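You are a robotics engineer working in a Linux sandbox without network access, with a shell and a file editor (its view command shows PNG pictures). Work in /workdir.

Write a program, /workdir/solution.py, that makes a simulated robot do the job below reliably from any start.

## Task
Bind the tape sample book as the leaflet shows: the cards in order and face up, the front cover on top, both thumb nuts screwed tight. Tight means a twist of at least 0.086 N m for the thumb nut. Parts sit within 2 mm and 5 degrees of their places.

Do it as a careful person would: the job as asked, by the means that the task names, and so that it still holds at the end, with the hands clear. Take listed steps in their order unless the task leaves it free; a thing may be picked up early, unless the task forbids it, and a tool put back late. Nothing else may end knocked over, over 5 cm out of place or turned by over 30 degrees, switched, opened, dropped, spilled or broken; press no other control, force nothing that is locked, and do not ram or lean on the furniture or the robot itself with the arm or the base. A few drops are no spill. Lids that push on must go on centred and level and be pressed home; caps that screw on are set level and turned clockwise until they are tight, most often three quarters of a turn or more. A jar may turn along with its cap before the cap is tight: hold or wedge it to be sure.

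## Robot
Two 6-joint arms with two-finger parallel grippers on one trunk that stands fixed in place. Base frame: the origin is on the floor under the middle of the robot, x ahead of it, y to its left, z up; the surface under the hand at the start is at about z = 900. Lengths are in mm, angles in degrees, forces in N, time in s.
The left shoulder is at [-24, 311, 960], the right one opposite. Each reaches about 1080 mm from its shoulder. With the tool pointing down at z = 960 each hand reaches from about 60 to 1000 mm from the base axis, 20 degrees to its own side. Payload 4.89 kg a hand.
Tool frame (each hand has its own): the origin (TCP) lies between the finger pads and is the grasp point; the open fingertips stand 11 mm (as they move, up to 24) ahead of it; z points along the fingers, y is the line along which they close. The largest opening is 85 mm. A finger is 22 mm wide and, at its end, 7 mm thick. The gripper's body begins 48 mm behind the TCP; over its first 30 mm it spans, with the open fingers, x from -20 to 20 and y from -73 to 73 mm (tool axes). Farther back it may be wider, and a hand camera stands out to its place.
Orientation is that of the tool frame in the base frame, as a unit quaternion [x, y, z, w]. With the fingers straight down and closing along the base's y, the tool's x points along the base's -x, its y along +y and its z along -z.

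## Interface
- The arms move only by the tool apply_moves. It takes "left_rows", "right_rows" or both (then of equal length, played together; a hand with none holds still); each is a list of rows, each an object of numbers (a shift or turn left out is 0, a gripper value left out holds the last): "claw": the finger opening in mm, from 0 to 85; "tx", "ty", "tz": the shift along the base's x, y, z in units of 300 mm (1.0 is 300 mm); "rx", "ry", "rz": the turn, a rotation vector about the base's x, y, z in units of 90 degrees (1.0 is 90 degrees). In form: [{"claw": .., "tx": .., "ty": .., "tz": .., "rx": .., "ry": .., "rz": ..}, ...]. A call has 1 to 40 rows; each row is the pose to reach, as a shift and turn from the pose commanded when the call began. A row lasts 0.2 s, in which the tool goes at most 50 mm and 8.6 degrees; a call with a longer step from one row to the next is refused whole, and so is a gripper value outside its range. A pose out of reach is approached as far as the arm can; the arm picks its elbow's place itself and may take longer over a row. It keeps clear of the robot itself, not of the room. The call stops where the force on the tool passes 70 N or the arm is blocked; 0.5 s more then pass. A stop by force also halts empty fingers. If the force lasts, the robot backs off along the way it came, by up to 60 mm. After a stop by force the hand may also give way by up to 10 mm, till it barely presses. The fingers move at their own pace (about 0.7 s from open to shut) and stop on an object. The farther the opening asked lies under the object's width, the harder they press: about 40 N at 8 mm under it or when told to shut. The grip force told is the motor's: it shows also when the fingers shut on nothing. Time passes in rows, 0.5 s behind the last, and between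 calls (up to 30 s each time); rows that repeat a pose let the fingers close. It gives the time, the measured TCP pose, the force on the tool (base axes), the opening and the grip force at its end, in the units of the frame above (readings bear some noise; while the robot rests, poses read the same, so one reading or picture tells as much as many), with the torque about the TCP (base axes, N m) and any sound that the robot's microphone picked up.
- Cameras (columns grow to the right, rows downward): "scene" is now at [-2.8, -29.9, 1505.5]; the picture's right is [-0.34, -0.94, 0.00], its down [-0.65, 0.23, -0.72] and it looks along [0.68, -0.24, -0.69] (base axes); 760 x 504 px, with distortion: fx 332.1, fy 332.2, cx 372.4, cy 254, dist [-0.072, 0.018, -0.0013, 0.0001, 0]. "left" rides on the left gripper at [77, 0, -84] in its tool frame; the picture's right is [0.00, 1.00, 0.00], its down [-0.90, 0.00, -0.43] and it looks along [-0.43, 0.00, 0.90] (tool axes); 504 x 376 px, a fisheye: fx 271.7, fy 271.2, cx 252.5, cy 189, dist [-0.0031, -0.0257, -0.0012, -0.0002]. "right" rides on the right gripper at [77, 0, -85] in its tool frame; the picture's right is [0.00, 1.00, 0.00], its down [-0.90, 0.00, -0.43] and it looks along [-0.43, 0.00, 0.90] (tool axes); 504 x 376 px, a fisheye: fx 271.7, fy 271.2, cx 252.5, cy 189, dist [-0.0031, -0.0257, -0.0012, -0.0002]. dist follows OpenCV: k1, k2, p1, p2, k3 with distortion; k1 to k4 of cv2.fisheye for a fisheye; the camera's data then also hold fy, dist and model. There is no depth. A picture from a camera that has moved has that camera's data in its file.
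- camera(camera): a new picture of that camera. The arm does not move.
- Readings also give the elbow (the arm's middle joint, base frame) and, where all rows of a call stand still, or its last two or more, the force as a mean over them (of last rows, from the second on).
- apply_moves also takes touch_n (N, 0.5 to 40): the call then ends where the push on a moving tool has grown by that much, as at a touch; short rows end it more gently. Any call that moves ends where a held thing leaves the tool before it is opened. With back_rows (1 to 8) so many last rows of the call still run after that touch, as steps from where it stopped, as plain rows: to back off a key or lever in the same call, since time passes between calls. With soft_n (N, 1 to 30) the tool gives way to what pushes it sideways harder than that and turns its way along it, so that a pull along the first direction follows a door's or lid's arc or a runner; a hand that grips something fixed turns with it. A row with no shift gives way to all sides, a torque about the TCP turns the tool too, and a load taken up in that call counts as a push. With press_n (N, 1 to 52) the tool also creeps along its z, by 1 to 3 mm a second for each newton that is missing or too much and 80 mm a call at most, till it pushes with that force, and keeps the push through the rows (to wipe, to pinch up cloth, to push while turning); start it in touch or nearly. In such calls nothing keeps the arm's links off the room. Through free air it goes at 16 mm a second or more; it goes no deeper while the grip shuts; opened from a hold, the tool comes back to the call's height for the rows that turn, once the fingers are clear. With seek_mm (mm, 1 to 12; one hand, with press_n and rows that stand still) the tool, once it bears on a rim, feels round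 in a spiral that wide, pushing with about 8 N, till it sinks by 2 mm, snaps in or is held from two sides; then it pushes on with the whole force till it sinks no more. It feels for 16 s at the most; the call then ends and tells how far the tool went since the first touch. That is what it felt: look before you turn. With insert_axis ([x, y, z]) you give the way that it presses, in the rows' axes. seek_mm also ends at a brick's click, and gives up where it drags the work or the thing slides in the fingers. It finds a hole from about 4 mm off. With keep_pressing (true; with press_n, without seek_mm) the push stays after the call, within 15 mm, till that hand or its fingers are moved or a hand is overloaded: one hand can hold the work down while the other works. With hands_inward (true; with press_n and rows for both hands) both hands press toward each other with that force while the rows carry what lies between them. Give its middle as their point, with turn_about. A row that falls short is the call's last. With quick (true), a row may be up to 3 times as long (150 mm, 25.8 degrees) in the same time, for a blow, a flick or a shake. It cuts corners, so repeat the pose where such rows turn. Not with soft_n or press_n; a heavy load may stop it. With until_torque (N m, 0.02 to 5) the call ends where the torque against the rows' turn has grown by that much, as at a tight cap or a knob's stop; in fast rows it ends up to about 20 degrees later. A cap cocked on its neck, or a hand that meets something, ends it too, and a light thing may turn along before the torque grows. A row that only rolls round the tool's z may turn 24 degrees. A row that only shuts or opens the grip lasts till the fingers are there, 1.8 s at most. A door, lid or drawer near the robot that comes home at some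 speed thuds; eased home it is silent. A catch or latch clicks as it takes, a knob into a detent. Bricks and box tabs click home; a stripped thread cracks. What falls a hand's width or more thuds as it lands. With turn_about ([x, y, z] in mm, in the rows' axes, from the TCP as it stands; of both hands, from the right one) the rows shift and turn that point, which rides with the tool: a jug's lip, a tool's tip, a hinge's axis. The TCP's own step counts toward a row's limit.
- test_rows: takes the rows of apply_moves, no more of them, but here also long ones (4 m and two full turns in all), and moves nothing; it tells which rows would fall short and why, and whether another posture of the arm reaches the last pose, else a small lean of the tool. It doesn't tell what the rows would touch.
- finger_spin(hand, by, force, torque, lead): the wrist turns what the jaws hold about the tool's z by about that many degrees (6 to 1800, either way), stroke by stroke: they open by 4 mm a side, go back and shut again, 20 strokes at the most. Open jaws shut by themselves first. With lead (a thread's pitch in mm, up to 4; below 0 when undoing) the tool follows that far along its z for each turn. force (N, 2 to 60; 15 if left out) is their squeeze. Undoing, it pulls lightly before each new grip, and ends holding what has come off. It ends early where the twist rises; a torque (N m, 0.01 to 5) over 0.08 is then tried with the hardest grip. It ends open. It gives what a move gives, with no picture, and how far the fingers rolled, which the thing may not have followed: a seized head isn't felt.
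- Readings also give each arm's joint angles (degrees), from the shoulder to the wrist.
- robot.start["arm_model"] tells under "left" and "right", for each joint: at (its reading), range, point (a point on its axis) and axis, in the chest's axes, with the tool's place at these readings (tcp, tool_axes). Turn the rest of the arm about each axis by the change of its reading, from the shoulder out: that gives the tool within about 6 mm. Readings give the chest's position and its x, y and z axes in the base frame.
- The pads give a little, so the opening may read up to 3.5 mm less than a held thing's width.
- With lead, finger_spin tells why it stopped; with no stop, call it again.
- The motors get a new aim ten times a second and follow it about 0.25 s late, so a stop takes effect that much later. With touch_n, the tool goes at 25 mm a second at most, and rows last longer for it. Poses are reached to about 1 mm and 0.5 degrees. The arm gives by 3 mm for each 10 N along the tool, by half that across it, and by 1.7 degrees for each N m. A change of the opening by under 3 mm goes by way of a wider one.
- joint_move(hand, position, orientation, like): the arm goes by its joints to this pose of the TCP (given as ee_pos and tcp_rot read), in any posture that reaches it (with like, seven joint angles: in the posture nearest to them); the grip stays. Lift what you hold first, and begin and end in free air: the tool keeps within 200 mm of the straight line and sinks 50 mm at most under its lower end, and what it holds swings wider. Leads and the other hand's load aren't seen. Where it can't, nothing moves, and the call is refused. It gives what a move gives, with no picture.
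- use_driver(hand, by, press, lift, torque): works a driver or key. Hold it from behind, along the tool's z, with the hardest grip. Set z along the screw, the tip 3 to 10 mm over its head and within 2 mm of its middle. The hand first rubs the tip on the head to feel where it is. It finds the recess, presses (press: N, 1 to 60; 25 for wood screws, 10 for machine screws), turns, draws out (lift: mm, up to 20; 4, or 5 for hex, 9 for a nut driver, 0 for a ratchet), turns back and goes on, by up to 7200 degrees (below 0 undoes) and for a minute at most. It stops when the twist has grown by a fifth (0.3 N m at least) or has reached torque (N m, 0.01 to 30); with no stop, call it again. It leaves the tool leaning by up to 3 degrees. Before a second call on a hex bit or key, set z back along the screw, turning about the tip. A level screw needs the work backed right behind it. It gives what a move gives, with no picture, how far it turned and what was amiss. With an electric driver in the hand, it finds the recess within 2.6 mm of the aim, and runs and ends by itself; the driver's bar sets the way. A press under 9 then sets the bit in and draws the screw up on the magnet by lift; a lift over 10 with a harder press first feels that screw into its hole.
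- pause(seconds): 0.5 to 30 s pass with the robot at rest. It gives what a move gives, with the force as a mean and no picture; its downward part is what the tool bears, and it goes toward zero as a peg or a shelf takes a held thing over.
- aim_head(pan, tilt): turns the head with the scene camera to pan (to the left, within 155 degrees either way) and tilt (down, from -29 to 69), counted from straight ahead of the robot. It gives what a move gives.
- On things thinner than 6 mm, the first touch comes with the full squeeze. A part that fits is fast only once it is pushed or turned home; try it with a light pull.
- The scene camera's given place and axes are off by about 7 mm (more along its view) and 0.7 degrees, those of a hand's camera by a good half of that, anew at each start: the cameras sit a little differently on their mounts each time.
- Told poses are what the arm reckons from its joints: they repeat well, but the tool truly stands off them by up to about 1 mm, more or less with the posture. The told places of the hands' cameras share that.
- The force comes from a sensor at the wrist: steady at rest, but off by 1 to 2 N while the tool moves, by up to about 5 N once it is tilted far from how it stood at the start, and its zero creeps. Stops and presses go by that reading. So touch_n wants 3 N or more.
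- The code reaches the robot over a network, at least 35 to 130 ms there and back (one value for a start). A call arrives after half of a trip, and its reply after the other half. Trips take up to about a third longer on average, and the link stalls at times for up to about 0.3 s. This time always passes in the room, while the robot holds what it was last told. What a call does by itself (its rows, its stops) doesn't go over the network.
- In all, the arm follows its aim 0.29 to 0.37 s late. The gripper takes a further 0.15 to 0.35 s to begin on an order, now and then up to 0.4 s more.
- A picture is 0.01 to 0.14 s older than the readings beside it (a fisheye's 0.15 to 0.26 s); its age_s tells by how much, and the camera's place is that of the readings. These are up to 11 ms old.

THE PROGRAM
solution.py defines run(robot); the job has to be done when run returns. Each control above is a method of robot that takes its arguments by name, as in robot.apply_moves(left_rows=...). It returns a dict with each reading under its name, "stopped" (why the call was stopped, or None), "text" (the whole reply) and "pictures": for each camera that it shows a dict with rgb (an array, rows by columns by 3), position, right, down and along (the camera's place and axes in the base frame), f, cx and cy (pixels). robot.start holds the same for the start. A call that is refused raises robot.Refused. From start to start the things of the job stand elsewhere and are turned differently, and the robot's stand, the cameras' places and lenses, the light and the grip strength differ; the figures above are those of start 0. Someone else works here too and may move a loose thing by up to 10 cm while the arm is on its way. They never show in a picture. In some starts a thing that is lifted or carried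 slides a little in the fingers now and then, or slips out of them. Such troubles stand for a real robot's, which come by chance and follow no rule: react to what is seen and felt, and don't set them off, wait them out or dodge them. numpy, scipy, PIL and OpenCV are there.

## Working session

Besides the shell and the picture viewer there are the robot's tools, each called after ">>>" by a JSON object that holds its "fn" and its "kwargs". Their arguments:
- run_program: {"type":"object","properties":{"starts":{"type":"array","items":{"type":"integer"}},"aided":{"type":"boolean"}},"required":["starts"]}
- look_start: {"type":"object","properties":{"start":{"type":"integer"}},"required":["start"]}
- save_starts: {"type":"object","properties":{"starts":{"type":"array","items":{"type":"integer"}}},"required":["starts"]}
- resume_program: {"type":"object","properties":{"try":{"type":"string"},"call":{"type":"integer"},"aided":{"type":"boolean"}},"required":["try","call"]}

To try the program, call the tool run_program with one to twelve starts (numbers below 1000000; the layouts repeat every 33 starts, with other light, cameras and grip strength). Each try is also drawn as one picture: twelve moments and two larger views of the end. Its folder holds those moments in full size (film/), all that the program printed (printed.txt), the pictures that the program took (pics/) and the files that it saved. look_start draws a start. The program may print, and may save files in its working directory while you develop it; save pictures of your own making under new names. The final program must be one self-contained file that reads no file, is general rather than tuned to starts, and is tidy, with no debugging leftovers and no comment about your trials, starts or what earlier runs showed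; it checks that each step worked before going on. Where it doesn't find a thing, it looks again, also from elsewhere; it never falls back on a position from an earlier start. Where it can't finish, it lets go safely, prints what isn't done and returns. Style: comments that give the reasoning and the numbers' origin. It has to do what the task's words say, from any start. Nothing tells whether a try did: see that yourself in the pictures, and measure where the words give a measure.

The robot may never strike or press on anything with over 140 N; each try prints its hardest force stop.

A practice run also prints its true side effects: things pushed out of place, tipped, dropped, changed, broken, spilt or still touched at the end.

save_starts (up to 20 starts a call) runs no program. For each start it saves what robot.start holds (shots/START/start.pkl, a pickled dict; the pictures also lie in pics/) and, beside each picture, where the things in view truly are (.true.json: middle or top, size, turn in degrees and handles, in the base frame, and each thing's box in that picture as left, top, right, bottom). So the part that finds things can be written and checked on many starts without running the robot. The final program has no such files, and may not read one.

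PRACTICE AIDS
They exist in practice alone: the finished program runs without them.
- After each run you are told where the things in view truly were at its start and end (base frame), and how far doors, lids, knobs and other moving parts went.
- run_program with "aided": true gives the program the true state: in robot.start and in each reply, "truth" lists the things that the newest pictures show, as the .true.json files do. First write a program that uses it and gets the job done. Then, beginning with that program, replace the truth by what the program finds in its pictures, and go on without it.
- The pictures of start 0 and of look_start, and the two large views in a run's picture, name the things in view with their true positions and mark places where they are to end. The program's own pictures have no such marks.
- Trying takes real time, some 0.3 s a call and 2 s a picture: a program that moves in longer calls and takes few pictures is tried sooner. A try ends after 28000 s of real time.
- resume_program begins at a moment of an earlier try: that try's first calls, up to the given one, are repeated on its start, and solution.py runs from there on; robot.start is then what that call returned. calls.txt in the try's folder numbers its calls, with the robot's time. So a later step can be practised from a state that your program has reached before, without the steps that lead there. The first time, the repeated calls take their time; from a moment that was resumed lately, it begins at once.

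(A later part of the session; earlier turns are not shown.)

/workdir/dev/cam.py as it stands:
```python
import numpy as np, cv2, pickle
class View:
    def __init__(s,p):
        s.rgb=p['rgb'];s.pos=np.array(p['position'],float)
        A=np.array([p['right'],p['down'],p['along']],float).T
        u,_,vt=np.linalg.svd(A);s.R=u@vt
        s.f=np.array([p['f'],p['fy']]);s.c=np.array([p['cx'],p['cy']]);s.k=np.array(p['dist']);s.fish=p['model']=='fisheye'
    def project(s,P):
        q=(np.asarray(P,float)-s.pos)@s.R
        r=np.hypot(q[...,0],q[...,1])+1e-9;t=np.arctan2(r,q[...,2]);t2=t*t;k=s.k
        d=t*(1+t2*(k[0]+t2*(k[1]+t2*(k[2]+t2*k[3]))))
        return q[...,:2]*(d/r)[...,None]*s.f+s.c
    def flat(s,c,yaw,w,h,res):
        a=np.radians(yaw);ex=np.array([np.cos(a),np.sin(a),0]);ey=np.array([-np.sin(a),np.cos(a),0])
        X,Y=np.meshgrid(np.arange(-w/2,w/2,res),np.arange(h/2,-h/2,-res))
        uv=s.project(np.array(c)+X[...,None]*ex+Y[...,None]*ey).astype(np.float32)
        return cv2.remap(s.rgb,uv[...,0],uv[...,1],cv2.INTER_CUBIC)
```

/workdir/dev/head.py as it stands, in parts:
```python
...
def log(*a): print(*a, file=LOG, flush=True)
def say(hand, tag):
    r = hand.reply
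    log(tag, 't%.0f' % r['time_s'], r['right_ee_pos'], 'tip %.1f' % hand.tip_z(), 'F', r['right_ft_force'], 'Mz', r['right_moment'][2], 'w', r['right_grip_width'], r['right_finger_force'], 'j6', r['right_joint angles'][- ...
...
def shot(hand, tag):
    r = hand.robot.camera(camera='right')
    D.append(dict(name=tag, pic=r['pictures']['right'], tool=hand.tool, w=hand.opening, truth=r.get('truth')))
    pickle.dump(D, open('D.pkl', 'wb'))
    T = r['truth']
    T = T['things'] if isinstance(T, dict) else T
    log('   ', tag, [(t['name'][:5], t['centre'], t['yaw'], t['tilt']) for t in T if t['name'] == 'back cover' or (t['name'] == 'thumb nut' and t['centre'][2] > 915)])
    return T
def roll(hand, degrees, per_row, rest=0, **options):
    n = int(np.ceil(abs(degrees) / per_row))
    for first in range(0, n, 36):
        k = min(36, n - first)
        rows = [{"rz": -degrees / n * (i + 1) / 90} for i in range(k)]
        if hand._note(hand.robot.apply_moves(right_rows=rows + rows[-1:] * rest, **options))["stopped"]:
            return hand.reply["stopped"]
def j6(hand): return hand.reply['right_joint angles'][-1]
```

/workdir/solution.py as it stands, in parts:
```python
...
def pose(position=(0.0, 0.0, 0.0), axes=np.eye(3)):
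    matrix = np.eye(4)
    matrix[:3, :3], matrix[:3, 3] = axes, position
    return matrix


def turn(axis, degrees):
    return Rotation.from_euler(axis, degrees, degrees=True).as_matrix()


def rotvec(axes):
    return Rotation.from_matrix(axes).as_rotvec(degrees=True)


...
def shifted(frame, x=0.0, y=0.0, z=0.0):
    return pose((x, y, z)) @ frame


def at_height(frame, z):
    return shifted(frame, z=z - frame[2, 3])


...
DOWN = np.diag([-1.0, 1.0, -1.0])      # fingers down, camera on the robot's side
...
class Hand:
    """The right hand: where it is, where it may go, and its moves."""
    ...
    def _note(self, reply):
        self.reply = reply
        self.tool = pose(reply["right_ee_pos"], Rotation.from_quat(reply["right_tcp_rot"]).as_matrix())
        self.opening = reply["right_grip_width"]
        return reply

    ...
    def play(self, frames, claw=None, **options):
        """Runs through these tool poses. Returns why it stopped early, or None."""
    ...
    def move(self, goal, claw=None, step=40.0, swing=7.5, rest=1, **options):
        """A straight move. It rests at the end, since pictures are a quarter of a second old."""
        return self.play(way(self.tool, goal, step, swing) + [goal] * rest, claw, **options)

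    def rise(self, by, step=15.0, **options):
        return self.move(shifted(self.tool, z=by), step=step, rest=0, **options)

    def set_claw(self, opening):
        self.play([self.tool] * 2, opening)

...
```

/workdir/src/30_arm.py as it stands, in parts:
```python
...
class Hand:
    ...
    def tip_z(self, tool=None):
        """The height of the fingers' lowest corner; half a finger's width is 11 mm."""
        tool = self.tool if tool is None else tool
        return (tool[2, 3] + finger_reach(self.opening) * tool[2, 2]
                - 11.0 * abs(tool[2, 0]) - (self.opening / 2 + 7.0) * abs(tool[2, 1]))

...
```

>>> {"fn": "resume_program", "kwargs": {"try": "011_start0", "call": 249, "aided": true}}

```text
start 0: the program ran to its end; ended at 578 s after 171 calls; force stops 0; side effects: none; picture: runs/012_start0/film.png
truly, at the start (base frame, mm): back cover middle [640.0, -270.0, 918.0], turned 180.0 degrees; red swatch card middle [472.0, -224.0, 915.0], turned 179.0 degrees; orange swatch card middle [813.0, -302.0, 915.0], turned 168.0 degrees; yellow swatch card middle [468.0, -400.0, 915.0], turned 179.0 degrees; green swatch card middle [850.0, -130.0, 915.0], turned 168.0 degrees; blue swatch card middle [474.0, -136.0, 915.0], turned 179.0 degrees; purple swatch card middle [794.0, -388.0, 915.0], turned 168.0 degrees; pink swatch card middle [470.0, -312.0, 915.0], turned 179.0 degrees; front cover middle [831.0, -219.0, 916.0], turned 168.0 degrees; thumb nut middle [598.0, -206.0, 906.0], turned 157.0 degrees; thumb nut middle [676.0, -137.0, 906.0], turned 100.0 degrees; sample book leaflet middle [638.0, -548.0, 1033.0], turned -180.0 degrees; card rest middle [471.0, -269.0, 907.0], turned 179.0 degrees; card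 rest middle [822.0, -259.0, 907.0], turned 168.0 degrees; top drawer middle [550.0, -275.0, 779.0], slid to 0.0 (shut 0.0, open 475.0)
truly, at the end (base frame, mm): back cover middle [738.0, -263.0, 918.0], turned 51.0 degrees; red swatch card middle [741.0, -266.0, 905.0], turned 51.0 degrees; orange swatch card middle [741.0, -265.0, 908.0], turned 51.0 degrees; yellow swatch card middle [741.0, -266.0, 911.0], turned 51.0 degrees; green swatch card middle [741.0, -266.0, 914.0], turned 51.0 degrees; blue swatch card middle [741.0, -266.0, 917.0], turned 51.0 degrees; purple swatch card middle [741.0, -266.0, 920.0], turned 51.0 degrees; pink swatch card middle [741.0, -266.0, 923.0], turned 52.0 degrees; front cover middle [738.0, -263.0, 927.0], turned 52.0 degrees; thumb nut middle [693.0, -291.0, 935.0], turned -21.0 degrees; thumb nut middle [676.0, -137.0, 906.0], turned 100.0 degrees; card rest middle [849.0, -271.0, 907.0], turned 162.0 degrees; card rest middle [471.0, -269.0, 907.0], turned 179.0 degrees; sample book leaflet middle [638.0, -548.0, 1033.0], turned -180.0 degrees; top drawer middle [550.0, -275.0, 779.0], slid to 0.0 (shut 0.0, open 475.0); second drawer middle [550.0, -275.0, 635.0], slid to 0.0 (shut 0.0, open 475.0)
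truly, parts that move: top drawer slides from 0 (shut) to 475 (open) mm: 0 at the start, 0 to 0 on the way, 0 at the end; second drawer slides from 0 (shut) to 475 (open) mm: 0 at the start, 0 to 0 on the way, 0 at the end
```

```bash
cd /workdir && cat runs/012_start0/log.txt | cut -c1-200
```

```text
free twist -0.010
press 2 twist 0.023 t419 [691.1, -286.9, 954.7] tip 930.3 F [0.0, 0.3, 2.8] Mz 0.01 w 17.3 39.7 j6 -160.1  
press 2 twist 0.045 t427 [690.6, -287.7, 954.7] tip 930.3 F [-0.5, 0.6, 2.7] Mz 0.03 w 17.3 39.8 j6 -155.2  
press 2 twist 0.027 t434 [690.8, -287.5, 954.7] tip 930.3 F [-0.4, -0.3, 2.5] Mz 0.01 w 17.3 39.6 j6 -150.1  
    m [('back ', [664.0, -242.0, 918.0], 140.0, 0), ('thumb', [691.0, -287.0, 935.0], 69.0, 0)]
press 8 twist 0.012 t443 [691.1, -287.4, 954.5] tip 930.1 F [2.4, -0.8, 5.9] Mz 0.01 w 17.3 39.6 j6 -145.2  
press 8 twist 0.027 t451 [691.3, -287.1, 954.3] tip 929.8 F [-0.4, 0.0, 6.5] Mz 0.01 w 17.3 39.6 j6 -140.1  
press 8 twist 0.042 t459 [691.3, -287.2, 954.2] tip 929.7 F [1.6, -1.5, 6.5] Mz 0.03 w 17.6 39.9 j6 -135.3  
    m [('back ', [670.0, -238.0, 918.0], 132.0, 0), ('thumb', [691.0, -287.0, 935.0], 61.0, 0)]
press 14 twist 0.030 t468 [691.6, -287.1, 953.9] tip 929.3 F [1.5, 1.7, 13.7] Mz 0.01 w 17.6 40.0 j6 -130.3  
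press 14 twist 0.017 t475 [691.4, -286.8, 953.2] tip 928.6 F [1.5, 1.8, 13.1] Mz 0.01 w 17.6 39.8 j6 -125.3  
press 14 twist 0.128 t483 [691.6, -287.0, 952.9] tip 928.3 F [2.2, 0.8, 14.1] Mz 0.11 w 17.3 40.0 j6 -120.5  
    m [('back ', [672.0, -238.0, 918.0], 131.0, 0), ('thumb', [692.0, -287.0, 935.0], 59.0, 0)]
press 18 twist 0.272 t492 [692.3, -286.7, 952.9] tip 928.3 F [-0.1, 0.3, 18.3] Mz 0.25 w 17.3 40.1 j6 -115.7  
press 18 twist 0.298 t500 [692.8, -286.5, 952.8] tip 928.2 F [2.6, 1.1, 18.2] Mz 0.24 w 17.3 39.1 j6 -110.7  
press 18 twist 0.275 t507 [692.8, -286.5, 952.8] tip 928.2 F [5.0, 2.8, 16.8] Mz 0.26 w 17.3 40.2 j6 -105.7  
    m [('back ', [683.0, -234.0, 918.0], 120.0, 0), ('thumb', [693.0, -286.0, 935.0], 48.0, 0)]
free twist -0.043
swing t520 [690.8, -287.1, 952.8] tip 928.4 F [-0.1, -0.4, 1.5] Mz -0.04 w 17.6 40.0 j6 -164.9 row 2 (right hand): the torque grew by the amount asked; th 
    m [('back ', [683.0, -236.0, 918.0], 121.0, 0), ('thumb', [694.0, -288.0, 935.0], 49.0, 0)]
more twist 0.137 t525 [691.7, -286.6, 952.8] tip 928.3 F [2.1, -0.1, 6.0] Mz 0.12 w 17.6 39.9 j6 -159.0  
more twist 0.120 t530 [691.3, -287.3, 952.9] tip 928.4 F [0.4, -1.6, 4.7] Mz 0.11 w 17.6 39.8 j6 -153.1  
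    m [('back ', [695.0, -236.0, 918.0], 109.0, 0), ('thumb', [695.0, -289.0, 935.0], 37.0, 0)]
more twist 0.097 t534 [691.6, -286.9, 952.9] tip 928.4 F [0.4, 1.6, 5.9] Mz 0.1 w 17.6 39.9 j6 -147.2  
more twist -0.017 t539 [691.8, -287.3, 952.9] tip 928.4 F [1.5, -0.9, 6.2] Mz -0.02 w 17.6 39.5 j6 -140.9  
    m [('back ', [706.0, -238.0, 918.0], 97.0, 0), ('thumb', [695.0, -289.0, 935.0], 25.0, 0)]
more twist 0.070 t543 [691.1, -287.1, 952.9] tip 928.4 F [1.1, 1.0, 3.8] Mz 0.06 w 17.6 40.2 j6 -134.9  
more twist -0.003 t548 [691.4, -287.0, 952.9] tip 928.4 F [2.5, 1.3, 6.5] Mz 0.01 w 17.6 39.6 j6 -129.0  
    m [('back ', [715.0, -241.0, 918.0], 86.0, 0), ('thumb', [694.0, -290.0, 935.0], 13.0, 0)]
more twist 0.047 t552 [691.4, -287.4, 952.9] tip 928.4 F [1.4, -1.1, 4.6] Mz 0.04 w 17.6 40.0 j6 -123.2  
more twist 0.137 t557 [691.2, -287.3, 952.8] tip 928.4 F [1.3, -0.3, 6.3] Mz 0.13 w 17.6 39.6 j6 -117.3  
    m [('back ', [723.0, -247.0, 918.0], 74.0, 0), ('thumb', [693.0, -290.0, 935.0], 2.0, 0)]
more twist 0.063 t561 [691.3, -287.4, 952.9] tip 928.4 F [1.2, -0.7, 4.0] Mz 0.06 w 17.6 40.0 j6 -111.1  
more twist 0.140 t566 [691.2, -287.2, 952.8] tip 928.4 F [0.0, -0.4, 3.8] Mz 0.14 w 17.6 40.0 j6 -105.2  
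    m [('back ', [731.0, -254.0, 918.0], 62.0, 0), ('thumb', [692.0, -291.0, 935.0], -10.0, 0)]
more twist 0.187 t570 [691.4, -287.5, 952.8] tip 928.2 F [1.4, -0.9, 6.7] Mz 0.18 w 17.6 39.7 j6 -99.3  
more twist 0.153 t575 [691.4, -287.5, 952.9] tip 928.3 F [1.8, -0.5, 6.5] Mz 0.16 w 17.6 39.9 j6 -93.3  
    m [('back ', [737.0, -263.0, 918.0], 50.0, 0), ('thumb', [692.0, -291.0, 935.0], -22.0, 0)]
    end [('back ', [738.0, -263.0, 918.0], 51.0, 0), ('thumb', [693.0, -291.0, 935.0], -21.0, 0)]
```

```bash
cd /workdir
cat > dev/st3.py <<'EOF'
import sys;sys.path.insert(0,'dev')
from cam import *
import json
def things(s):
    T=[]
    for c in ['scene','right','left']:
        for t in json.load(open(f'shots/{s}/pics/000_{c}.true.json'))['things']:
            if not any(t['name']==u['name'] and t['centre']==u['centre'] for u in T): T.append(t)
    return T
if __name__=='__main__':
  for s in range(33):
    d=pickle.load(open(f'shots/{s}/start.pkl','rb'));T=things(s)
    g=lambda n:[t for t in T if t['name']==n]
    b=g('back cover')[0];v=View(d['pictures']['scene'])
    ys=np.arange(b['centre'][1]+100,200,1.);prof=0
    for x in (600,640,680,720):
        P=np.stack([ys*0+x,ys,ys*0+900],1);q=(P-v.pos)@v.R
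        uv=cv2.projectPoints(q,np.zeros(3),np.zeros(3),np.array([[v.f[0],0,v.c[0]],[0,v.f[1],v.c[1]],[0,0,1]]),v.k)[0].astype(np.float32)
        prof=prof+cv2.remap(v.rgb,uv[...,0],uv[...,1],cv2.INTER_LINEAR)[:,0].astype(float)[:,0]
    e=ys[3+np.argmin(prof[6:]-prof[:-6])]
    i=lambda t:(int(t['centre'][0]),int(t['centre'][1]),int(t['yaw']))
    print(s,'book',i(b),'R%.0f'%np.hypot(b['centre'][0]-60,b['centre'][1]-420),'edge',int(e),'rests',sorted(i(t) for t in g('card rest')),'nuts',[i(t)[:2] for t in g('thumb nut')],'leaf',[i(t) for t in g('sample book leaflet')])
EOF
python3 dev/st3.py; python3 -c "
import pickle;d=pickle.load(open('shots/0/start.pkl','rb'));print(d['arm_model']['left'])"
```

```text
0 book (640, -270, 180) R901 edge -67 rests [(471, -269, 179), (822, -259, 168)] nuts [(598, -206), (676, -137)] leaf [(638, -548, -180)]
1 book (669, -387, 175) R1011 edge -103 rests [(479, -357, -179)] nuts [(736, -255), (657, -297)] leaf [(650, -641, 179)]
2 book (649, -310, 143) R938 edge -48 rests [(351, -267, 173), (860, -259, -179)] nuts [(742, -210), (614, -124)] leaf [(656, -542, -179)]
3 book (682, -274, -71) R932 edge -60 rests [(470, -248, -179)] nuts [(590, -234), (667, -131)] leaf [(629, -548, 180)]
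4 book (645, -362, 173) R977 edge -145 rests [(436, -350, 174)] nuts [(656, -232), (577, -248)] leaf [(640, -644, 180)]
5 book (629, -400, 173) R998 edge -132 rests [(339, -357, -174)] nuts [(514, -339), (442, -329)] leaf []
6 book (673, -270, -153) R923 edge -52 rests [(387, -255, 173)] nuts [(708, -165), (566, -218)] leaf [(640, -544, 180)]
7 book (594, -460, 166) R1029 edge -191 rests [(320, -390, -171)] nuts [(633, -314), (506, -318)] leaf []
8 book (581, -307, -6) R894 edge -53 rests [(380, -256, -175)] nuts [(620, -204), (565, -134)] leaf [(640, -544, 180)]
9 book (620, -298, 163) R911 edge -53 rests [(441, -258, 176)] nuts [(678, -124), (626, -118)] leaf [(645, -550, -179)]
10 book (643, -324, -173) R945 edge -158 rests [(384, -357, 178)] nuts [(707, -234), (490, -351)] leaf [(628, -643, 178)]
11 book (689, -294, -175) R952 edge -56 rests [(461, -246, -167), (866, -235, 176)] nuts [(723, -179), (634, -193)] leaf [(676, -542, -180)]
12 book (613, -363, -148) R959 edge -163 rests [(430, -348, 168)] nuts [(686, -249), (578, -239)] leaf [(627, -646, -179)]
13 book (672, -247, 175) R905 edge -48 rests [(363, -250, 176), (896, -259, 171)] nuts [(783, -204), (715, -156)] leaf [(640, -544, 180)]
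14 book (624, -401, -172) R996 edge -190 rests [(368, -399, -168)] nuts [(741, -306), (561, -291)] leaf [(640, -694, 180)]
15 book (574, -358, 176) R932 edge -93 rests [(342, -286, -179)] nuts [(635, -257), (568, -258)] leaf [(614, -597, 179)]
16 book (671, -320, 174) R960 edge -49 rests [(405, -300, 177)] nuts [(536, -205), (653, -181)] leaf [(610, -591, 179)]
17 book (630, -298, 171) R917 edge -77 rests [(443, -294, -169)] nuts [(663, -218), (563, -205)] leaf [(629, -601, -179)]
18 book (609, -275, -178) R886 edge -99 rests [(324, -308, -178), (858, -294, 178)] nuts [(533, -197), (576, -185)] leaf [(567, -593, 180)]
19 book (599, -316, -175) R912 edge -87 rests [(399, -289, -176)] nuts [(723, -241), (631, -189)] leaf [(648, -593, 178)]
20 book (613, -316, -154) R921 edge -105 rests [(412, -288, -178)] nuts [(676, -164), (662, -233)] leaf [(624, -589, -180)]
21 book (686, -304, 174) R957 edge -47 rests [(484, -250, -168)] nuts [(644, -225), (786, -243)] leaf [(690, -544, 180)]
22 book (721, -319, -170) R991 edge -108 rests [(504, -299, 167), (892, -298, 178)] nuts [(649, -254), (772, -231)] leaf [(689, -588, 180)]
23 book (657, -332, -123) R960 edge -56 rests [(437, -254, 179)] nuts [(542, -284), (629, -143)] leaf [(622, -549, 180)]
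24 book (661, -369, -146) R992 edge -153 rests [(457, -356, 172)] nuts [(748, -228), (763, -267)] leaf [(665, -646, -179)]
25 book (627, -233, -4) R865 edge -45 rests [(366, -273, 174)] nuts [(766, -232), (483, -277)] leaf [(687, -549, -180)]
26 book (684, -305, -171) R957 edge -96 rests [(472, -301, -174)] nuts [(614, -191), (675, -185)] leaf [(697, -596, 180)]
27 book (641, -393, 20) R999 edge -145 rests [(413, -358, 174)] nuts [(604, -203), (610, -315)] leaf [(611, -650, 179)]
28 book (671, -258, -154) R913 edge -54 rests [(472, -239, -179)] nuts [(734, -152), (642, -142)] leaf [(649, -548, -180)]
29 book (621, -394, 14) R989 edge -183 rests [(329, -396, 169)] nuts [(647, -314), (578, -289)] leaf [(590, -694, 180)]
30 book (647, -336, 97) R957 edge -93 rests [(503, -302, 167)] nuts [(719, -278), (732, -320)] leaf [(679, -599, -179)]
31 book (720, -293, -154) R972 edge -48 rests [(468, -266, 176)] nuts [(722, -129), (577, -200)] leaf [(668, -549, 180)]
32 book (559, -380, -16) R943 edge -84 rests [(344, -284, -179)] nuts [(585, -215), (471, -197)] leaf [(590, -594, 180)]
{'at': [37.51, 3.58, 0.0, 80.45, 84.04, 89.99, 37.48], 'range': [[-170.0, 170.0], [-95.0, 112.0], [0.0, 0.0], [2.0, 164.0], [-66.0, 273.0], [-170.0, 170.0], [-175.0, 175.0]], 'point': [[60.0, 420.0, 0.0], [-24.0, 310.5, 0.0], [-24.0, 310.5, 0.0], [76.8, 398.3, 424.2], [386.0, 160.9, 465.0], [308.7, 60.2, 465.0], [388.1, -0.7, 365.0]], 'axis': [[0.0, 0.0, -1.0], [0.6089, 0.7933, 0.0], [0.0, 0.0, 0.0], [0.6089, 0.7933, 0.0], [-0.6089, -0.7933, 0.0], [0.7933, -0.6089, 0.0002], [-0.0001, 0.0002, 1.0]], 'slides': [False, False, False, False, False, False, False], 'tcp': [388.1, -0.8, 222.9], 'tool_axes': [[-1.0, 0.0004, -0.0001], [0.0004, 1.0, -0.0002], [0.0001, -0.0002, -1.0]]}
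```

```bash
cd /workdir && grep -n "" runs/011_start0/calls.txt | sed -n '218,232p' | cut -d: -f2- | tr '\n' ';' && cat > dev/exp8.py <<'EOF'
def twist(hand, n=6):
    return np.mean([hand._note(hand.robot.pause(seconds=0.5))['right_moment'][2] for _ in range(n)])
def left(hand, goal, claw=None, step=40.0, **options):
    r = hand.reply
    start = pose(r["left_ee_pos"], Rotation.from_quat(r["left_tcp_rot"]).as_matrix())
    d = goal[:3, 3] - start[:3, 3]; rv = rotvec(goal[:3, :3] @ start[:3, :3].T)
    n = int(max(np.linalg.norm(d) / step, np.linalg.norm(rv) / 7)) + 1
    rows = [dict(zip(("tx", "ty", "tz", "rx", "ry", "rz"), (np.r_[d / 300, rv / 90] * min(1, (i + 1) / n)).tolist()), claw=0) for i in range(n + 1)]
    r = hand._note(hand.robot.apply_moves(left_rows=rows, **options))
    log('left', r['left_ee_pos'], goal[:3, 3].round(1), r['left_ft_force'], r['left_joint angles'], r['stopped'])
def run(robot):
    hand = Hand(robot)
    say(hand, 'start')
    hand.set_claw(28)
    hand.play([hand.tool] * 3)
    hand.move(at_height(hand.tool, 957.5))
    roll(hand, 0 - j6(hand), 23)
    say(hand, 'open')
    axes = turn("x", -35) @ turn("z", -90) @ DOWN
    tool = pose(np.array([595, -254, 929.0]) - 24 * axes[:, 2] - 11 * axes[:, 0], axes)
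    left(hand, shifted(tool, x=-80, y=200, z=100))
    left(hand, shifted(tool, z=40))
    left(hand, shifted(tool, z=6))
    left(hand, shifted(tool, z=-7), step=2)
    shot(hand, 'held')
    robot.camera(camera='scene')
    for i in range(2):
        r = hand._note(robot.finger_spin(hand='right', by=720, lead=0.8, force=15, torque=0.15))
        say(hand, 'spin'); log(r['text'].split('head pan')[1], r['left_ft_force'])
        shot(hand, 'spin')
    hand.set_claw(0)
    for i in range(8):
        roll(hand, 5, 2.5, rest=0)
        say(hand, 'more twist %.3f' % twist(hand, 3))
        if i % 2: shot(hand, 'm')
    hand.set_claw(30)
    hand.rise(40)
    left(hand, shifted(tool, z=40))
    shot(hand, 'end')
EOF
cat src/10* src/20* src/30* dev/head.py dev/exp8.py > solution.py
```

```text
218 344.5 s camera;219 346.4 s apply_moves;220 350.0 s apply_moves;221 351.1 s apply_moves;222 352.8 s apply_moves;223 360.2 s apply_moves;224 360.3 s camera;225 362.2 s apply_moves;226 365.8 s apply_moves;227 366.9 s apply_moves;228 368.4 s apply_moves;229 373.7 s apply_moves;230 373.8 s camera;231 375.2 s apply_moves;232 376.7 s apply_moves;
```

>>> {"fn": "resume_program", "kwargs": {"try": "011_start0", "call": 223, "aided": true}}

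```text
start 0: the program ran to its end; ended at 442 s after 55 calls; force stops 0; side effects: none; picture: runs/013_start0/film.png
truly, at the start (base frame, mm): back cover middle [640.0, -270.0, 918.0], turned 180.0 degrees; red swatch card middle [472.0, -224.0, 915.0], turned 179.0 degrees; orange swatch card middle [813.0, -302.0, 915.0], turned 168.0 degrees; yellow swatch card middle [468.0, -400.0, 915.0], turned 179.0 degrees; green swatch card middle [850.0, -130.0, 915.0], turned 168.0 degrees; blue swatch card middle [474.0, -136.0, 915.0], turned 179.0 degrees; purple swatch card middle [794.0, -388.0, 915.0], turned 168.0 degrees; pink swatch card middle [470.0, -312.0, 915.0], turned 179.0 degrees; front cover middle [831.0, -219.0, 916.0], turned 168.0 degrees; thumb nut middle [598.0, -206.0, 906.0], turned 157.0 degrees; thumb nut middle [676.0, -137.0, 906.0], turned 100.0 degrees; sample book leaflet middle [638.0, -548.0, 1033.0], turned -180.0 degrees; card rest middle [471.0, -269.0, 907.0], turned 179.0 degrees; card rest middle [822.0, -259.0, 907.0], turned 168.0 degrees; top drawer middle [550.0, -275.0, 779.0], slid to 0.0 (shut 0.0, open 475.0)
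truly, at the end (base frame, mm): back cover middle [641.0, -268.0, 918.0], turned 176.0 degrees; red swatch card middle [641.0, -265.0, 905.0], turned 176.0 degrees; orange swatch card middle [641.0, -265.0, 908.0], turned 176.0 degrees; yellow swatch card middle [641.0, -264.0, 911.0], turned 176.0 degrees; green swatch card middle [641.0, -264.0, 914.0], turned 176.0 degrees; blue swatch card middle [641.0, -264.0, 917.0], turned 176.0 degrees; purple swatch card middle [641.0, -265.0, 920.0], turned 176.0 degrees; pink swatch card middle [641.0, -265.0, 923.0], turned 177.0 degrees; front cover middle [641.0, -269.0, 927.0], turned 177.0 degrees; thumb nut middle [689.0, -288.0, 935.0], turned -92.0 degrees; thumb nut middle [676.0, -137.0, 906.0], turned 100.0 degrees; card rest middle [471.0, -269.0, 907.0], turned 179.0 degrees; card rest middle [822.0, -259.0, 907.0], turned 168.0 degrees; top drawer middle [550.0, -275.0, 779.0], slid to 0.0 (shut 0.0, open 475.0); sample book leaflet middle [638.0, -548.0, 1033.0], turned -180.0 degrees; second drawer middle [550.0, -275.0, 635.0], slid to 0.0 (shut 0.0, open 475.0)
truly, parts that move: top drawer slides from 0 (shut) to 475 (open) mm: 0 at the start, 0 to 0 on the way, 0 at the end; second drawer slides from 0 (shut) to 475 (open) mm: 0 at the start, 0 to 0 on the way, 0 at the end
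```

```bash
cd /workdir && cat runs/013_start0/log.txt | cut -c1-330; ls runs/013_start0/pics | grep png | tr '\n' ' '
```

```text
start t360 [689.7, -286.6, 957.0] tip 932.5 F [-1.0, -0.6, 6.0] Mz -0.01 w 17.6 39.4 j6 164.9  
open t367 [689.4, -286.6, 954.6] tip 930.7 F [-0.2, -0.2, -0.2] Mz -0.01 w 28.4 0.1 j6 0.3  
left [514.5, -49.8, 1054.5] [ 515.   -49.2 1055. ] [-1.3, 1.0, -0.8] [22.3, 11.8, 0.0, 100.4, 126.9, 58.0, -63.7] None
left [594.9, -248.4, 995.7] [ 595.  -249.2  995. ] [-0.8, 0.4, -0.2] [34.5, 40.5, 0.0, 68.4, 130.9, 61.8, -49.9] None
left [595.5, -249.2, 960.8] [ 595.  -249.2  961. ] [-1.2, 0.9, -0.9] [34.5, 42.5, 0.0, 70.2, 134.3, 61.7, -49.8] None
left [595.4, -249.1, 954.7] [ 595.  -249.2  948. ] [-2.2, 0.7, 12.1] [34.5, 42.8, 0.0, 70.6, 135.2, 61.7, -50.4] None
    held [('back ', [640.0, -268.0, 918.0], 179.0, 0), ('thumb', [690.0, -286.0, 935.0], -30.0, 0)]
spin t389 [688.9, -286.6, 954.9] tip 930.7 F [0.1, -0.7, -0.3] Mz 0.02 w 26.5 0.1 j6 19.8 t the wrist rose to the torque asked for 
, tilt: [-19.8, 43.6]
fingers rolled: 20.0
strokes: 2
stopped: the twist at the wrist rose to the torque asked for [2.7, 2.7, 11.7]
    spin [('back ', [641.0, -268.0, 918.0], 178.0, 0), ('thumb', [691.0, -287.0, 935.0], -50.0, 0)]
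spin t401 [688.6, -287.0, 955.0] tip 930.6 F [0.3, -1.9, -0.3] Mz 0.08 w 26.5 0.0 j6 20.5 t the wrist rose to the torque asked for 
, tilt: [-19.8, 43.6]
fingers rolled: 1.0
strokes: 2
stopped: the twist at the wrist rose to the torque asked for [1.2, 3.4, 11.1]
    spin [('back ', [641.0, -269.0, 918.0], 177.0, 0), ('thumb', [690.0, -288.0, 935.0], -52.0, 0)]
more twist 0.720 t407 [687.8, -288.8, 955.1] tip 930.2 F [-1.1, -5.6, 0.0] Mz 0.71 w 17.6 39.6 j6 23.9  
more twist 1.187 t411 [687.6, -289.8, 955.1] tip 930.0 F [-2.8, -10.6, 0.3] Mz 1.17 w 17.6 39.6 j6 27.6  
    m [('back ', [641.0, -269.0, 918.0], 176.0, 0), ('thumb', [690.0, -290.0, 935.0], -60.0, 0)]
more twist 1.750 t416 [687.4, -291.1, 955.0] tip 929.7 F [-8.0, -15.7, 0.4] Mz 1.74 w 17.6 39.2 j6 31.4  
more twist 2.163 t420 [687.0, -292.4, 954.9] tip 929.5 F [-9.7, -20.5, -0.5] Mz 2.15 w 17.6 40.1 j6 35.5  
    m [('back ', [642.0, -270.0, 918.0], 173.0, 0), ('thumb', [690.0, -292.0, 935.0], -68.0, 0)]
more twist -0.060 t424 [688.3, -287.5, 955.2] tip 930.6 F [-2.1, -0.2, -0.1] Mz -0.07 w 17.3 39.5 j6 45.8  
more twist -0.037 t429 [688.4, -287.3, 955.2] tip 930.6 F [0.8, -0.9, -0.4] Mz -0.04 w 17.3 40.1 j6 51.0  
    m [('back ', [641.0, -268.0, 918.0], 176.0, 0), ('thumb', [690.0, -288.0, 935.0], -82.0, 0)]
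more twist -0.003 t433 [688.5, -287.2, 955.2] tip 930.5 F [1.1, -0.7, -0.2] Mz 0.0 w 17.3 39.9 j6 55.7  
more twist 0.000 t437 [688.6, -287.2, 955.2] tip 930.5 F [1.5, -1.1, -0.2] Mz 0.0 w 17.3 39.5 j6 60.7  
    m [('back ', [641.0, -268.0, 918.0], 176.0, 0), ('thumb', [690.0, -288.0, 935.0], -92.0, 0)]
left [593.6, -250.8, 988.9] [ 595.  -249.2  995. ] [-0.9, 0.5, -0.9] [34.7, 41.1, 0.0, 68.0, 130.4, 62.0, -49.5] None
    end [('back ', [641.0, -268.0, 918.0], 176.0, 0), ('thumb', [689.0, -288.0, 935.0], -92.0, 0)]
273_right.png 274_scene.png 276_right.png 279_right.png 289_right.png 298_right.png 308_right.png 317_right.png 321_right.png 
```

View /workdir/runs/013_start0/film.png

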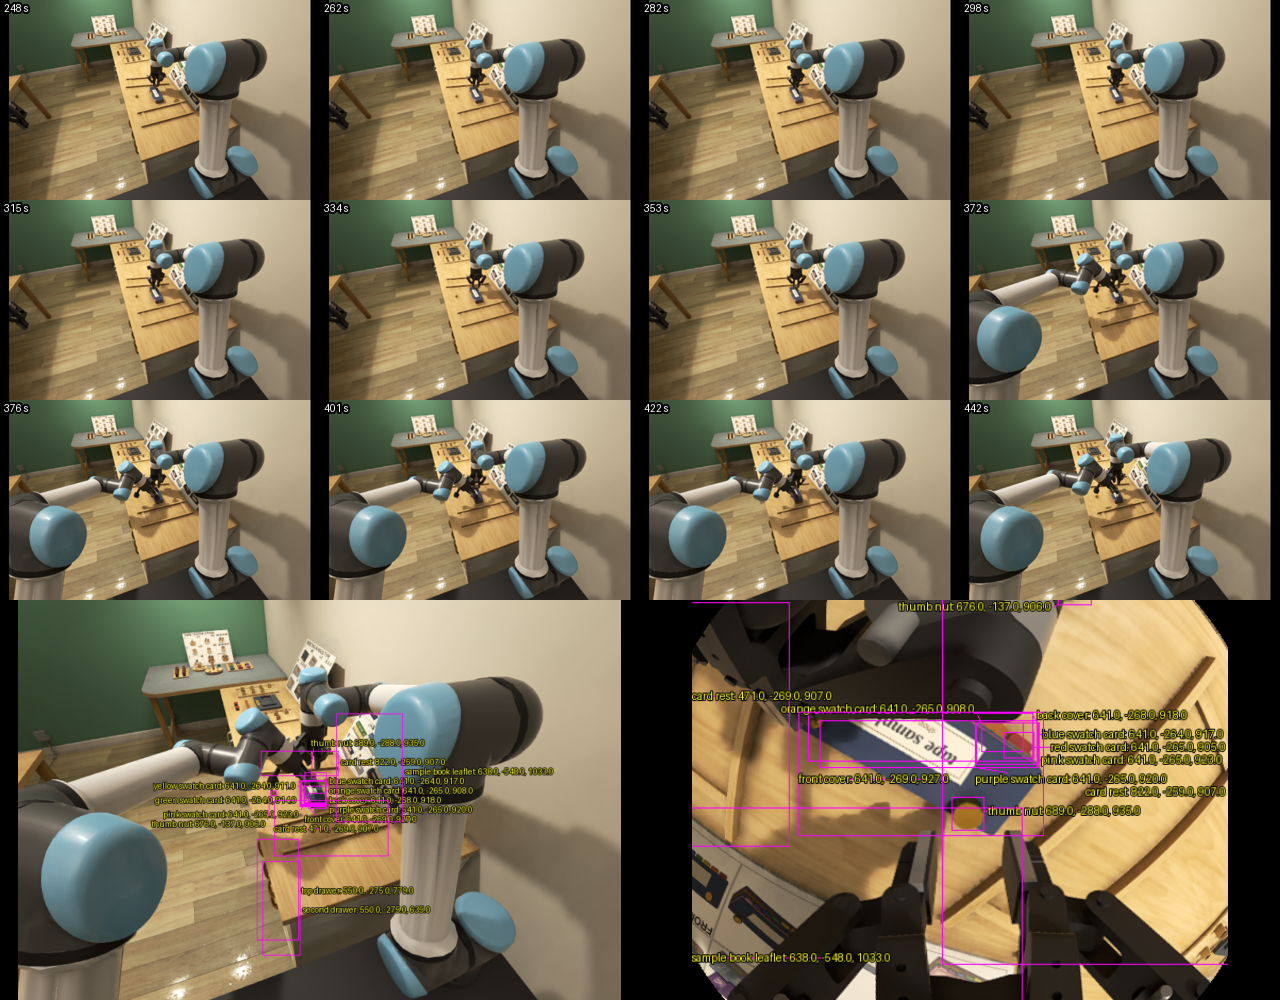

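```bash
cd /workdir
python3 - <<'EOF'
s=open('/workdir/dev/exp8.py').read().split('def run(robot)')[0]
open('/workdir/dev/exp9.py','w').write(s+'''
def spin(hand, by, **kw):
    r = hand._note(hand.robot.finger_spin(hand='right', by=by, lead=0.8, force=15, **kw))
    say(hand, 'spin'); log('     ', r['fingers rolled'], r['strokes'], r['stopped'], r['left_ft_force'])
    shot(hand, 'spin')
def run(robot):
    hand = Hand(robot)
    hand.set_claw(28)
    hand.play([hand.tool] * 3)
    hand.move(at_height(hand.tool, 959.5))
    roll(hand, -40 - j6(hand), 23)
    say(hand, 'open')
    axes = turn("x", -35) @ turn("z", -90) @ DOWN
    def press(x, y, depth):
        tool = pose(np.array([x, y, 929.0]) - 24 * axes[:, 2] - 11 * axes[:, 0], axes)
        left(hand, shifted(tool, z=30))
        left(hand, shifted(tool, z=6))
        left(hand, shifted(tool, z=-depth), step=2)
        return tool
    left(hand, pose((515, -50, 1055), axes))
    tool = press(595, -254, 7)
    spin(hand, 720, torque=0.2)
    left(hand, shifted(tool, z=30))
    shot(hand, 'released')
    tool = press(617, -274, 4)
    spin(hand, 720, torque=0.2)
    spin(hand, -400)
    hand.set_claw(28)
    roll(hand, -40 - j6(hand), 23)
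    spin(hand, 100, torque=0.2)
    spin(hand, 130, torque=0.2)
    spin(hand, 720, torque=0.2)
    hand.set_claw(30)
    hand.rise(40)
    left(hand, shifted(tool, z=40))
    shot(hand, 'end')
''')
EOF
cat src/10* src/20* src/30* dev/head.py dev/exp9.py > solution.py
```

```text
(no output)
```

>>> {"fn": "resume_program", "kwargs": {"try": "011_start0", "call": 223, "aided": true}}

```text
start 0: the program crashed; ended at 475 s after 18 calls; force stops 0; side effects: book cover is still touched; picture: runs/014_start0/film.png
truly, at the start (base frame, mm): back cover middle [640.0, -270.0, 918.0], turned 180.0 degrees; red swatch card middle [472.0, -224.0, 915.0], turned 179.0 degrees; orange swatch card middle [813.0, -302.0, 915.0], turned 168.0 degrees; yellow swatch card middle [468.0, -400.0, 915.0], turned 179.0 degrees; green swatch card middle [850.0, -130.0, 915.0], turned 168.0 degrees; blue swatch card middle [474.0, -136.0, 915.0], turned 179.0 degrees; purple swatch card middle [794.0, -388.0, 915.0], turned 168.0 degrees; pink swatch card middle [470.0, -312.0, 915.0], turned 179.0 degrees; front cover middle [831.0, -219.0, 916.0], turned 168.0 degrees; thumb nut middle [598.0, -206.0, 906.0], turned 157.0 degrees; thumb nut middle [676.0, -137.0, 906.0], turned 100.0 degrees; sample book leaflet middle [638.0, -548.0, 1033.0], turned -180.0 degrees; card rest middle [471.0, -269.0, 907.0], turned 179.0 degrees; card rest middle [822.0, -259.0, 907.0], turned 168.0 degrees; top drawer middle [550.0, -275.0, 779.0], slid to 0.0 (shut 0.0, open 475.0)
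truly, at the end (base frame, mm): back cover middle [657.0, -288.0, 918.0], turned 167.0 degrees; red swatch card middle [658.0, -284.0, 905.0], turned 167.0 degrees; orange swatch card middle [658.0, -284.0, 908.0], turned 167.0 degrees; yellow swatch card middle [658.0, -284.0, 911.0], turned 167.0 degrees; green swatch card middle [658.0, -284.0, 914.0], turned 167.0 degrees; blue swatch card middle [658.0, -284.0, 917.0], turned 167.0 degrees; purple swatch card middle [658.0, -285.0, 920.0], turned 167.0 degrees; pink swatch card middle [658.0, -284.0, 923.0], turned 167.0 degrees; front cover middle [657.0, -288.0, 927.0], turned 168.0 degrees; thumb nut middle [702.0, -315.0, 935.0], turned -47.0 degrees; thumb nut middle [676.0, -137.0, 906.0], turned 100.0 degrees; card rest middle [822.0, -259.0, 907.0], turned 168.0 degrees; card rest middle [471.0, -269.0, 907.0], turned 179.0 degrees; top drawer middle [550.0, -275.0, 779.0], slid to 0.0 (shut 0.0, open 475.0); sample book leaflet middle [638.0, -548.0, 1033.0], turned -180.0 degrees; second drawer middle [550.0, -275.0, 635.0], slid to 0.0 (shut 0.0, open 475.0)
truly, parts that move: top drawer slides from 0 (shut) to 475 (open) mm: 0 at the start, 0 to 0 on the way, 0 at the end; second drawer slides from 0 (shut) to 475 (open) mm: 0 at the start, 0 to 0 on the way, 0 at the end
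Traceback (most recent call last):
  File "solution.py", line 733, in run
    spin(hand, -400)
    ~~~~^^^^^^^^^^^^
  File "solution.py", line 709, in spin
    r = hand._note(hand.robot.finger_spin(hand='right', by=by, lead=0.8, force=15, **kw))
                   ~~~~~~~~~~~~~~~~~~~~~~^^^^^^^^^^^^^^^^^^^^^^^^^^^^^^^^^^^^^^^^^^^^^^^
Refused: the controller broke the call off; the robot may have moved
```

```bash
cd /workdir && cat runs/014_start0/log.txt | cut -c1-170
```

```text
open t367 [689.4, -286.8, 956.0] tip 932.1 F [-0.3, -0.2, -0.3] Mz -0.01 w 28.4 0.0 j6 -39.9  
left [514.7, -50.0, 1054.9] [ 515.  -50. 1055.] [-1.6, 0.8, -0.7] [22.3, 11.8, 0.0, 100.4, 127.1, 58.0, -63.4] None
left [595.0, -249.5, 984.9] [ 595.  -249.2  985. ] [-1.1, 1.0, -0.2] [34.5, 41.2, 0.0, 68.6, 131.4, 61.9, -50.0] None
left [595.2, -248.8, 961.1] [ 595.  -249.2  961. ] [-1.4, 0.6, -0.7] [34.5, 42.4, 0.0, 70.3, 134.3, 61.8, -50.0] None
left [595.0, -248.8, 954.6] [ 595.  -249.2  948. ] [-2.3, 0.5, 10.6] [34.4, 42.7, 0.0, 71.0, 135.7, 61.7, -49.9] None
spin t390 [690.5, -287.3, 956.5] tip 932.3 F [-0.6, -1.4, -0.7] Mz 0.09 w 26.5 0.1 j6 21.3 t the wrist rose to the torque asked for 
      61.0 3 the twist at the wrist rose to the torque asked for [0.9, 4.7, 11.0]
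    spin [('back ', [641.0, -269.0, 918.0], 178.0, 0), ('thumb', [690.0, -288.0, 935.0], -92.0, 0)]
left [592.8, -251.0, 978.3] [ 595.  -249.2  985. ] [-1.0, 1.0, -0.9] [34.7, 41.7, 0.0, 68.6, 131.3, 61.9, -50.2] None
    released [('back ', [641.0, -269.0, 918.0], 178.0, 0), ('thumb', [690.0, -288.0, 935.0], -92.0, 0)]
left [616.9, -268.4, 985.0] [ 617.  -269.2  985. ] [-4.0, 3.3, -1.1] [34.7, 45.3, 0.0, 61.6, 129.0, 61.5, -50.0] None
left [617.4, -269.1, 976.2] [ 617.  -269.2  961. ] [-9.6, 6.8, 23.7] [34.9, 45.4, 0.0, 63.5, 132.8, 62.6, -49.3] None
left [614.7, -268.2, 972.8] [ 617.  -269.2  951. ] [-21.5, 13.1, 58.7] [35.1, 45.2, 0.0, 64.7, 134.5, 63.0, -49.5] None
spin t417 [704.8, -320.3, 950.5] tip 923.2 F [-0.5, -0.8, -0.8] Mz 0.06 w 46.4 0.1 j6 35.0 t the wrist rose to the torque asked for 
      0.0 2 the twist at the wrist rose to the torque asked for [2.3, 6.6, 29.0]
    spin [('back ', [658.0, -286.0, 918.0], 168.0, 0), ('thumb', [703.0, -313.0, 935.0], -105.0, 0)]
```

```bash
cd /workdir
python3 - <<'EOF'
s=open('/workdir/dev/exp9.py').read().split('def run(robot)')[0]
open('/workdir/dev/exp9.py','w').write(s+'''
def run(robot):
    hand = Hand(robot)
    say(hand, 'start')
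    hand.set_claw(28); say(hand, 'opened')
    hand.play([hand.tool] * 3); say(hand, 'rested')
    hand.move(at_height(hand.tool, 959.5)); say(hand, 'up')
    roll(hand, -150 - j6(hand), 23); say(hand, 'rolled')
    hand.move(at_height(hand.tool, 958)); say(hand, 'up')
    axes = turn("x", -35) @ turn("z", -90) @ DOWN
    def press(x, y, depth):
        tool = pose(np.array([x, y, 929.0]) - 24 * axes[:, 2] - 11 * axes[:, 0], axes)
        left(hand, shifted(tool, z=30))
        left(hand, shifted(tool, z=6))
        left(hand, shifted(tool, z=-depth), step=2)
        return tool
    left(hand, pose((515, -50, 1055), axes))
    tool = press(595, -254, 7)
    spin(hand, 720, torque=0.2)
    left(hand, shifted(tool, z=30))
    roll(hand, -150 - j6(hand), 23)
    shot(hand, 'released')
    tool = press(612, -274, 4)
    spin(hand, 720, torque=0.2)
    hand.set_claw(30)
    hand.rise(40)
    left(hand, shifted(tool, x=-50, y=200, z=100))
    roll(hand, -j6(hand), 23)
    shot(hand, 'end')
    for by in (40, 100, 200):
        spin(hand, by)
''')
EOF
cat src/10* src/20* src/30* dev/head.py dev/exp9.py > solution.py
```

```text
(no output)
```

>>> {"fn": "resume_program", "kwargs": {"try": "011_start0", "call": 223, "aided": true}}

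```text
start 0: the program ran to its end; ended at 437 s after 30 calls; force stops 0; side effects: none; picture: runs/015_start0/film.png
truly, at the start (base frame, mm): back cover middle [640.0, -270.0, 918.0], turned 180.0 degrees; red swatch card middle [472.0, -224.0, 915.0], turned 179.0 degrees; orange swatch card middle [813.0, -302.0, 915.0], turned 168.0 degrees; yellow swatch card middle [468.0, -400.0, 915.0], turned 179.0 degrees; green swatch card middle [850.0, -130.0, 915.0], turned 168.0 degrees; blue swatch card middle [474.0, -136.0, 915.0], turned 179.0 degrees; purple swatch card middle [794.0, -388.0, 915.0], turned 168.0 degrees; pink swatch card middle [470.0, -312.0, 915.0], turned 179.0 degrees; front cover middle [831.0, -219.0, 916.0], turned 168.0 degrees; thumb nut middle [598.0, -206.0, 906.0], turned 157.0 degrees; thumb nut middle [676.0, -137.0, 906.0], turned 100.0 degrees; sample book leaflet middle [638.0, -548.0, 1033.0], turned -180.0 degrees; card rest middle [471.0, -269.0, 907.0], turned 179.0 degrees; card rest middle [822.0, -259.0, 907.0], turned 168.0 degrees; top drawer middle [550.0, -275.0, 779.0], slid to 0.0 (shut 0.0, open 475.0)
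truly, at the end (base frame, mm): back cover middle [639.0, -267.0, 918.0], turned 178.0 degrees; red swatch card middle [640.0, -263.0, 905.0], turned 178.0 degrees; orange swatch card middle [639.0, -263.0, 908.0], turned 178.0 degrees; yellow swatch card middle [639.0, -263.0, 911.0], turned 178.0 degrees; green swatch card middle [639.0, -263.0, 914.0], turned 178.0 degrees; blue swatch card middle [639.0, -263.0, 917.0], turned 178.0 degrees; purple swatch card middle [639.0, -263.0, 920.0], turned 178.0 degrees; pink swatch card middle [640.0, -263.0, 923.0], turned 178.0 degrees; front cover middle [639.0, -267.0, 927.0], turned 178.0 degrees; thumb nut middle [689.0, -286.0, 935.0], turned 149.0 degrees; thumb nut middle [676.0, -137.0, 906.0], turned 100.0 degrees; card rest middle [822.0, -259.0, 907.0], turned 168.0 degrees; card rest middle [471.0, -269.0, 907.0], turned 179.0 degrees; top drawer middle [550.0, -275.0, 779.0], slid to 0.0 (shut 0.0, open 475.0); sample book leaflet middle [638.0, -548.0, 1033.0], turned -180.0 degrees; second drawer middle [550.0, -275.0, 635.0], slid to 0.0 (shut 0.0, open 475.0)
truly, parts that move: top drawer slides from 0 (shut) to 475 (open) mm: 0 at the start, 0 to 0 on the way, 0 at the end; second drawer slides from 0 (shut) to 475 (open) mm: 0 at the start, 0 to 0 on the way, 0 at the end
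```

```bash
cd /workdir && cat runs/015_start0/log.txt | cut -c1-150
```

```text
start t360 [689.7, -286.6, 957.0] tip 932.5 F [-1.0, -0.6, 6.0] Mz -0.01 w 17.6 39.4 j6 164.9  
opened t362 [689.7, -286.5, 957.0] tip 933.1 F [0.2, -0.8, -0.1] Mz 0.01 w 28.4 0.0 j6 165.0  
rested t363 [689.7, -286.5, 957.0] tip 933.1 F [0.1, -0.7, -0.1] Mz 0.01 w 28.4 0.0 j6 165.0  
up t364 [689.6, -286.7, 956.1] tip 932.2 F [-0.3, -0.3, -0.3] Mz 0.0 w 28.4 0.1 j6 165.0  
rolled t368 [689.4, -286.5, 956.6] tip 932.7 F [0.1, -0.4, -0.2] Mz -0.02 w 28.4 0.1 j6 -150.1  
up t369 [689.7, -286.5, 957.8] tip 933.9 F [0.1, -0.1, -0.2] Mz -0.03 w 28.4 0.0 j6 -149.8  
left [514.9, -50.2, 1054.8] [ 515.  -50. 1055.] [-1.5, 0.7, -0.6] [22.3, 11.8, 0.0, 100.5, 127.3, 58.1, -63.1] None
left [594.2, -249.1, 984.6] [ 595.  -249.2  985. ] [-1.2, 0.6, -0.4] [34.5, 41.1, 0.0, 68.8, 131.5, 61.7, -50.3] None
left [595.7, -248.9, 961.9] [ 595.  -249.2  961. ] [-1.1, 0.5, -0.3] [34.4, 42.4, 0.0, 70.1, 134.1, 61.7, -50.3] None
left [595.5, -248.9, 954.6] [ 595.  -249.2  948. ] [-2.0, 1.0, 12.0] [34.4, 42.7, 0.0, 71.2, 136.1, 61.7, -49.7] None
spin t404 [689.3, -286.2, 957.9] tip 933.7 F [-0.3, -0.1, 0.0] Mz -0.01 w 26.5 0.1 j6 -93.2 t the wrist rose to the torque asked for 
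      155.0 4 the twist at the wrist rose to the torque asked for [-1.0, 3.2, 11.4]
    spin [('back ', [640.0, -268.0, 918.0], 178.0, 0), ('thumb', [689.0, -287.0, 935.0], 152.0, 0)]
left [594.1, -250.3, 978.3] [ 595.  -249.2  985. ] [-1.3, 0.4, -1.0] [34.5, 41.6, 0.0, 68.8, 131.7, 61.6, -50.0] None
    released [('back ', [640.0, -268.0, 918.0], 178.0, 0), ('thumb', [689.0, -287.0, 935.0], 152.0, 0)]
left [611.8, -268.8, 984.8] [ 612.  -269.2  985. ] [-1.3, 0.5, -0.8] [35.0, 44.9, 0.0, 62.2, 129.1, 61.9, -49.6] None
left [612.6, -269.2, 961.3] [ 612.  -269.2  961. ] [-1.5, 0.6, -0.5] [34.9, 46.1, 0.0, 63.7, 131.8, 61.8, -49.6] None
left [612.2, -268.9, 954.6] [ 612.  -269.2  951. ] [-0.9, 2.6, 6.7] [35.0, 46.5, 0.0, 63.8, 132.0, 62.2, -49.6] None
spin t422 [688.5, -286.3, 958.0] tip 933.7 F [-0.6, 0.5, -0.6] Mz -0.01 w 26.5 0.1 j6 -135.9 t the wrist rose to the torque asked for 
      1.0 2 the twist at the wrist rose to the torque asked for [-0.5, 1.8, 6.3]
    spin [('back ', [640.0, -268.0, 918.0], 178.0, 0), ('thumb', [690.0, -287.0, 935.0], 150.0, 0)]
left [561.3, -69.3, 1050.9] [ 562.   -69.2 1055. ] [-1.3, 0.5, -1.0] [22.3, 18.4, 0.0, 92.4, 125.6, 57.9, -63.2] None
    end [('back ', [639.0, -267.0, 918.0], 178.0, 0), ('thumb', [689.0, -286.0, 935.0], 149.0, 0)]
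spin t432 [688.8, -286.1, 997.9] tip 973.5 F [0.2, -0.4, -0.4] Mz -0.01 w 0.0 28.4 j6 -0.8 e shut, and hold nothing 
      0.0 0 the jaws are shut, and hold nothing [-0.8, 0.4, -0.5]
    spin [('back ', [639.0, -267.0, 918.0], 178.0, 0), ('thumb', [689.0, -286.0, 935.0], 149.0, 0)]
spin t435 [688.8, -286.1, 997.9] tip 973.5 F [0.0, -0.2, -0.4] Mz 0.0 w 0.0 28.4 j6 -0.8 e shut, and hold nothing 
      0.0 0 the jaws are shut, and hold nothing [-0.9, 0.5, -0.5]
    spin [('back ', [639.0, -267.0, 918.0], 178.0, 0), ('thumb', [689.0, -286.0, 935.0], 149.0, 0)]
spin t437 [688.8, -286.1, 997.9] tip 973.5 F [-0.1, -0.1, -0.3] Mz 0.0 w 0.0 28.5 j6 -0.8 e shut, and hold nothing 
      0.0 0 the jaws are shut, and hold nothing [-1.0, 0.2, -0.4]
    spin [('back ', [639.0, -267.0, 918.0], 178.0, 0), ('thumb', [689.0, -286.0, 935.0], 149.0, 0)]
```

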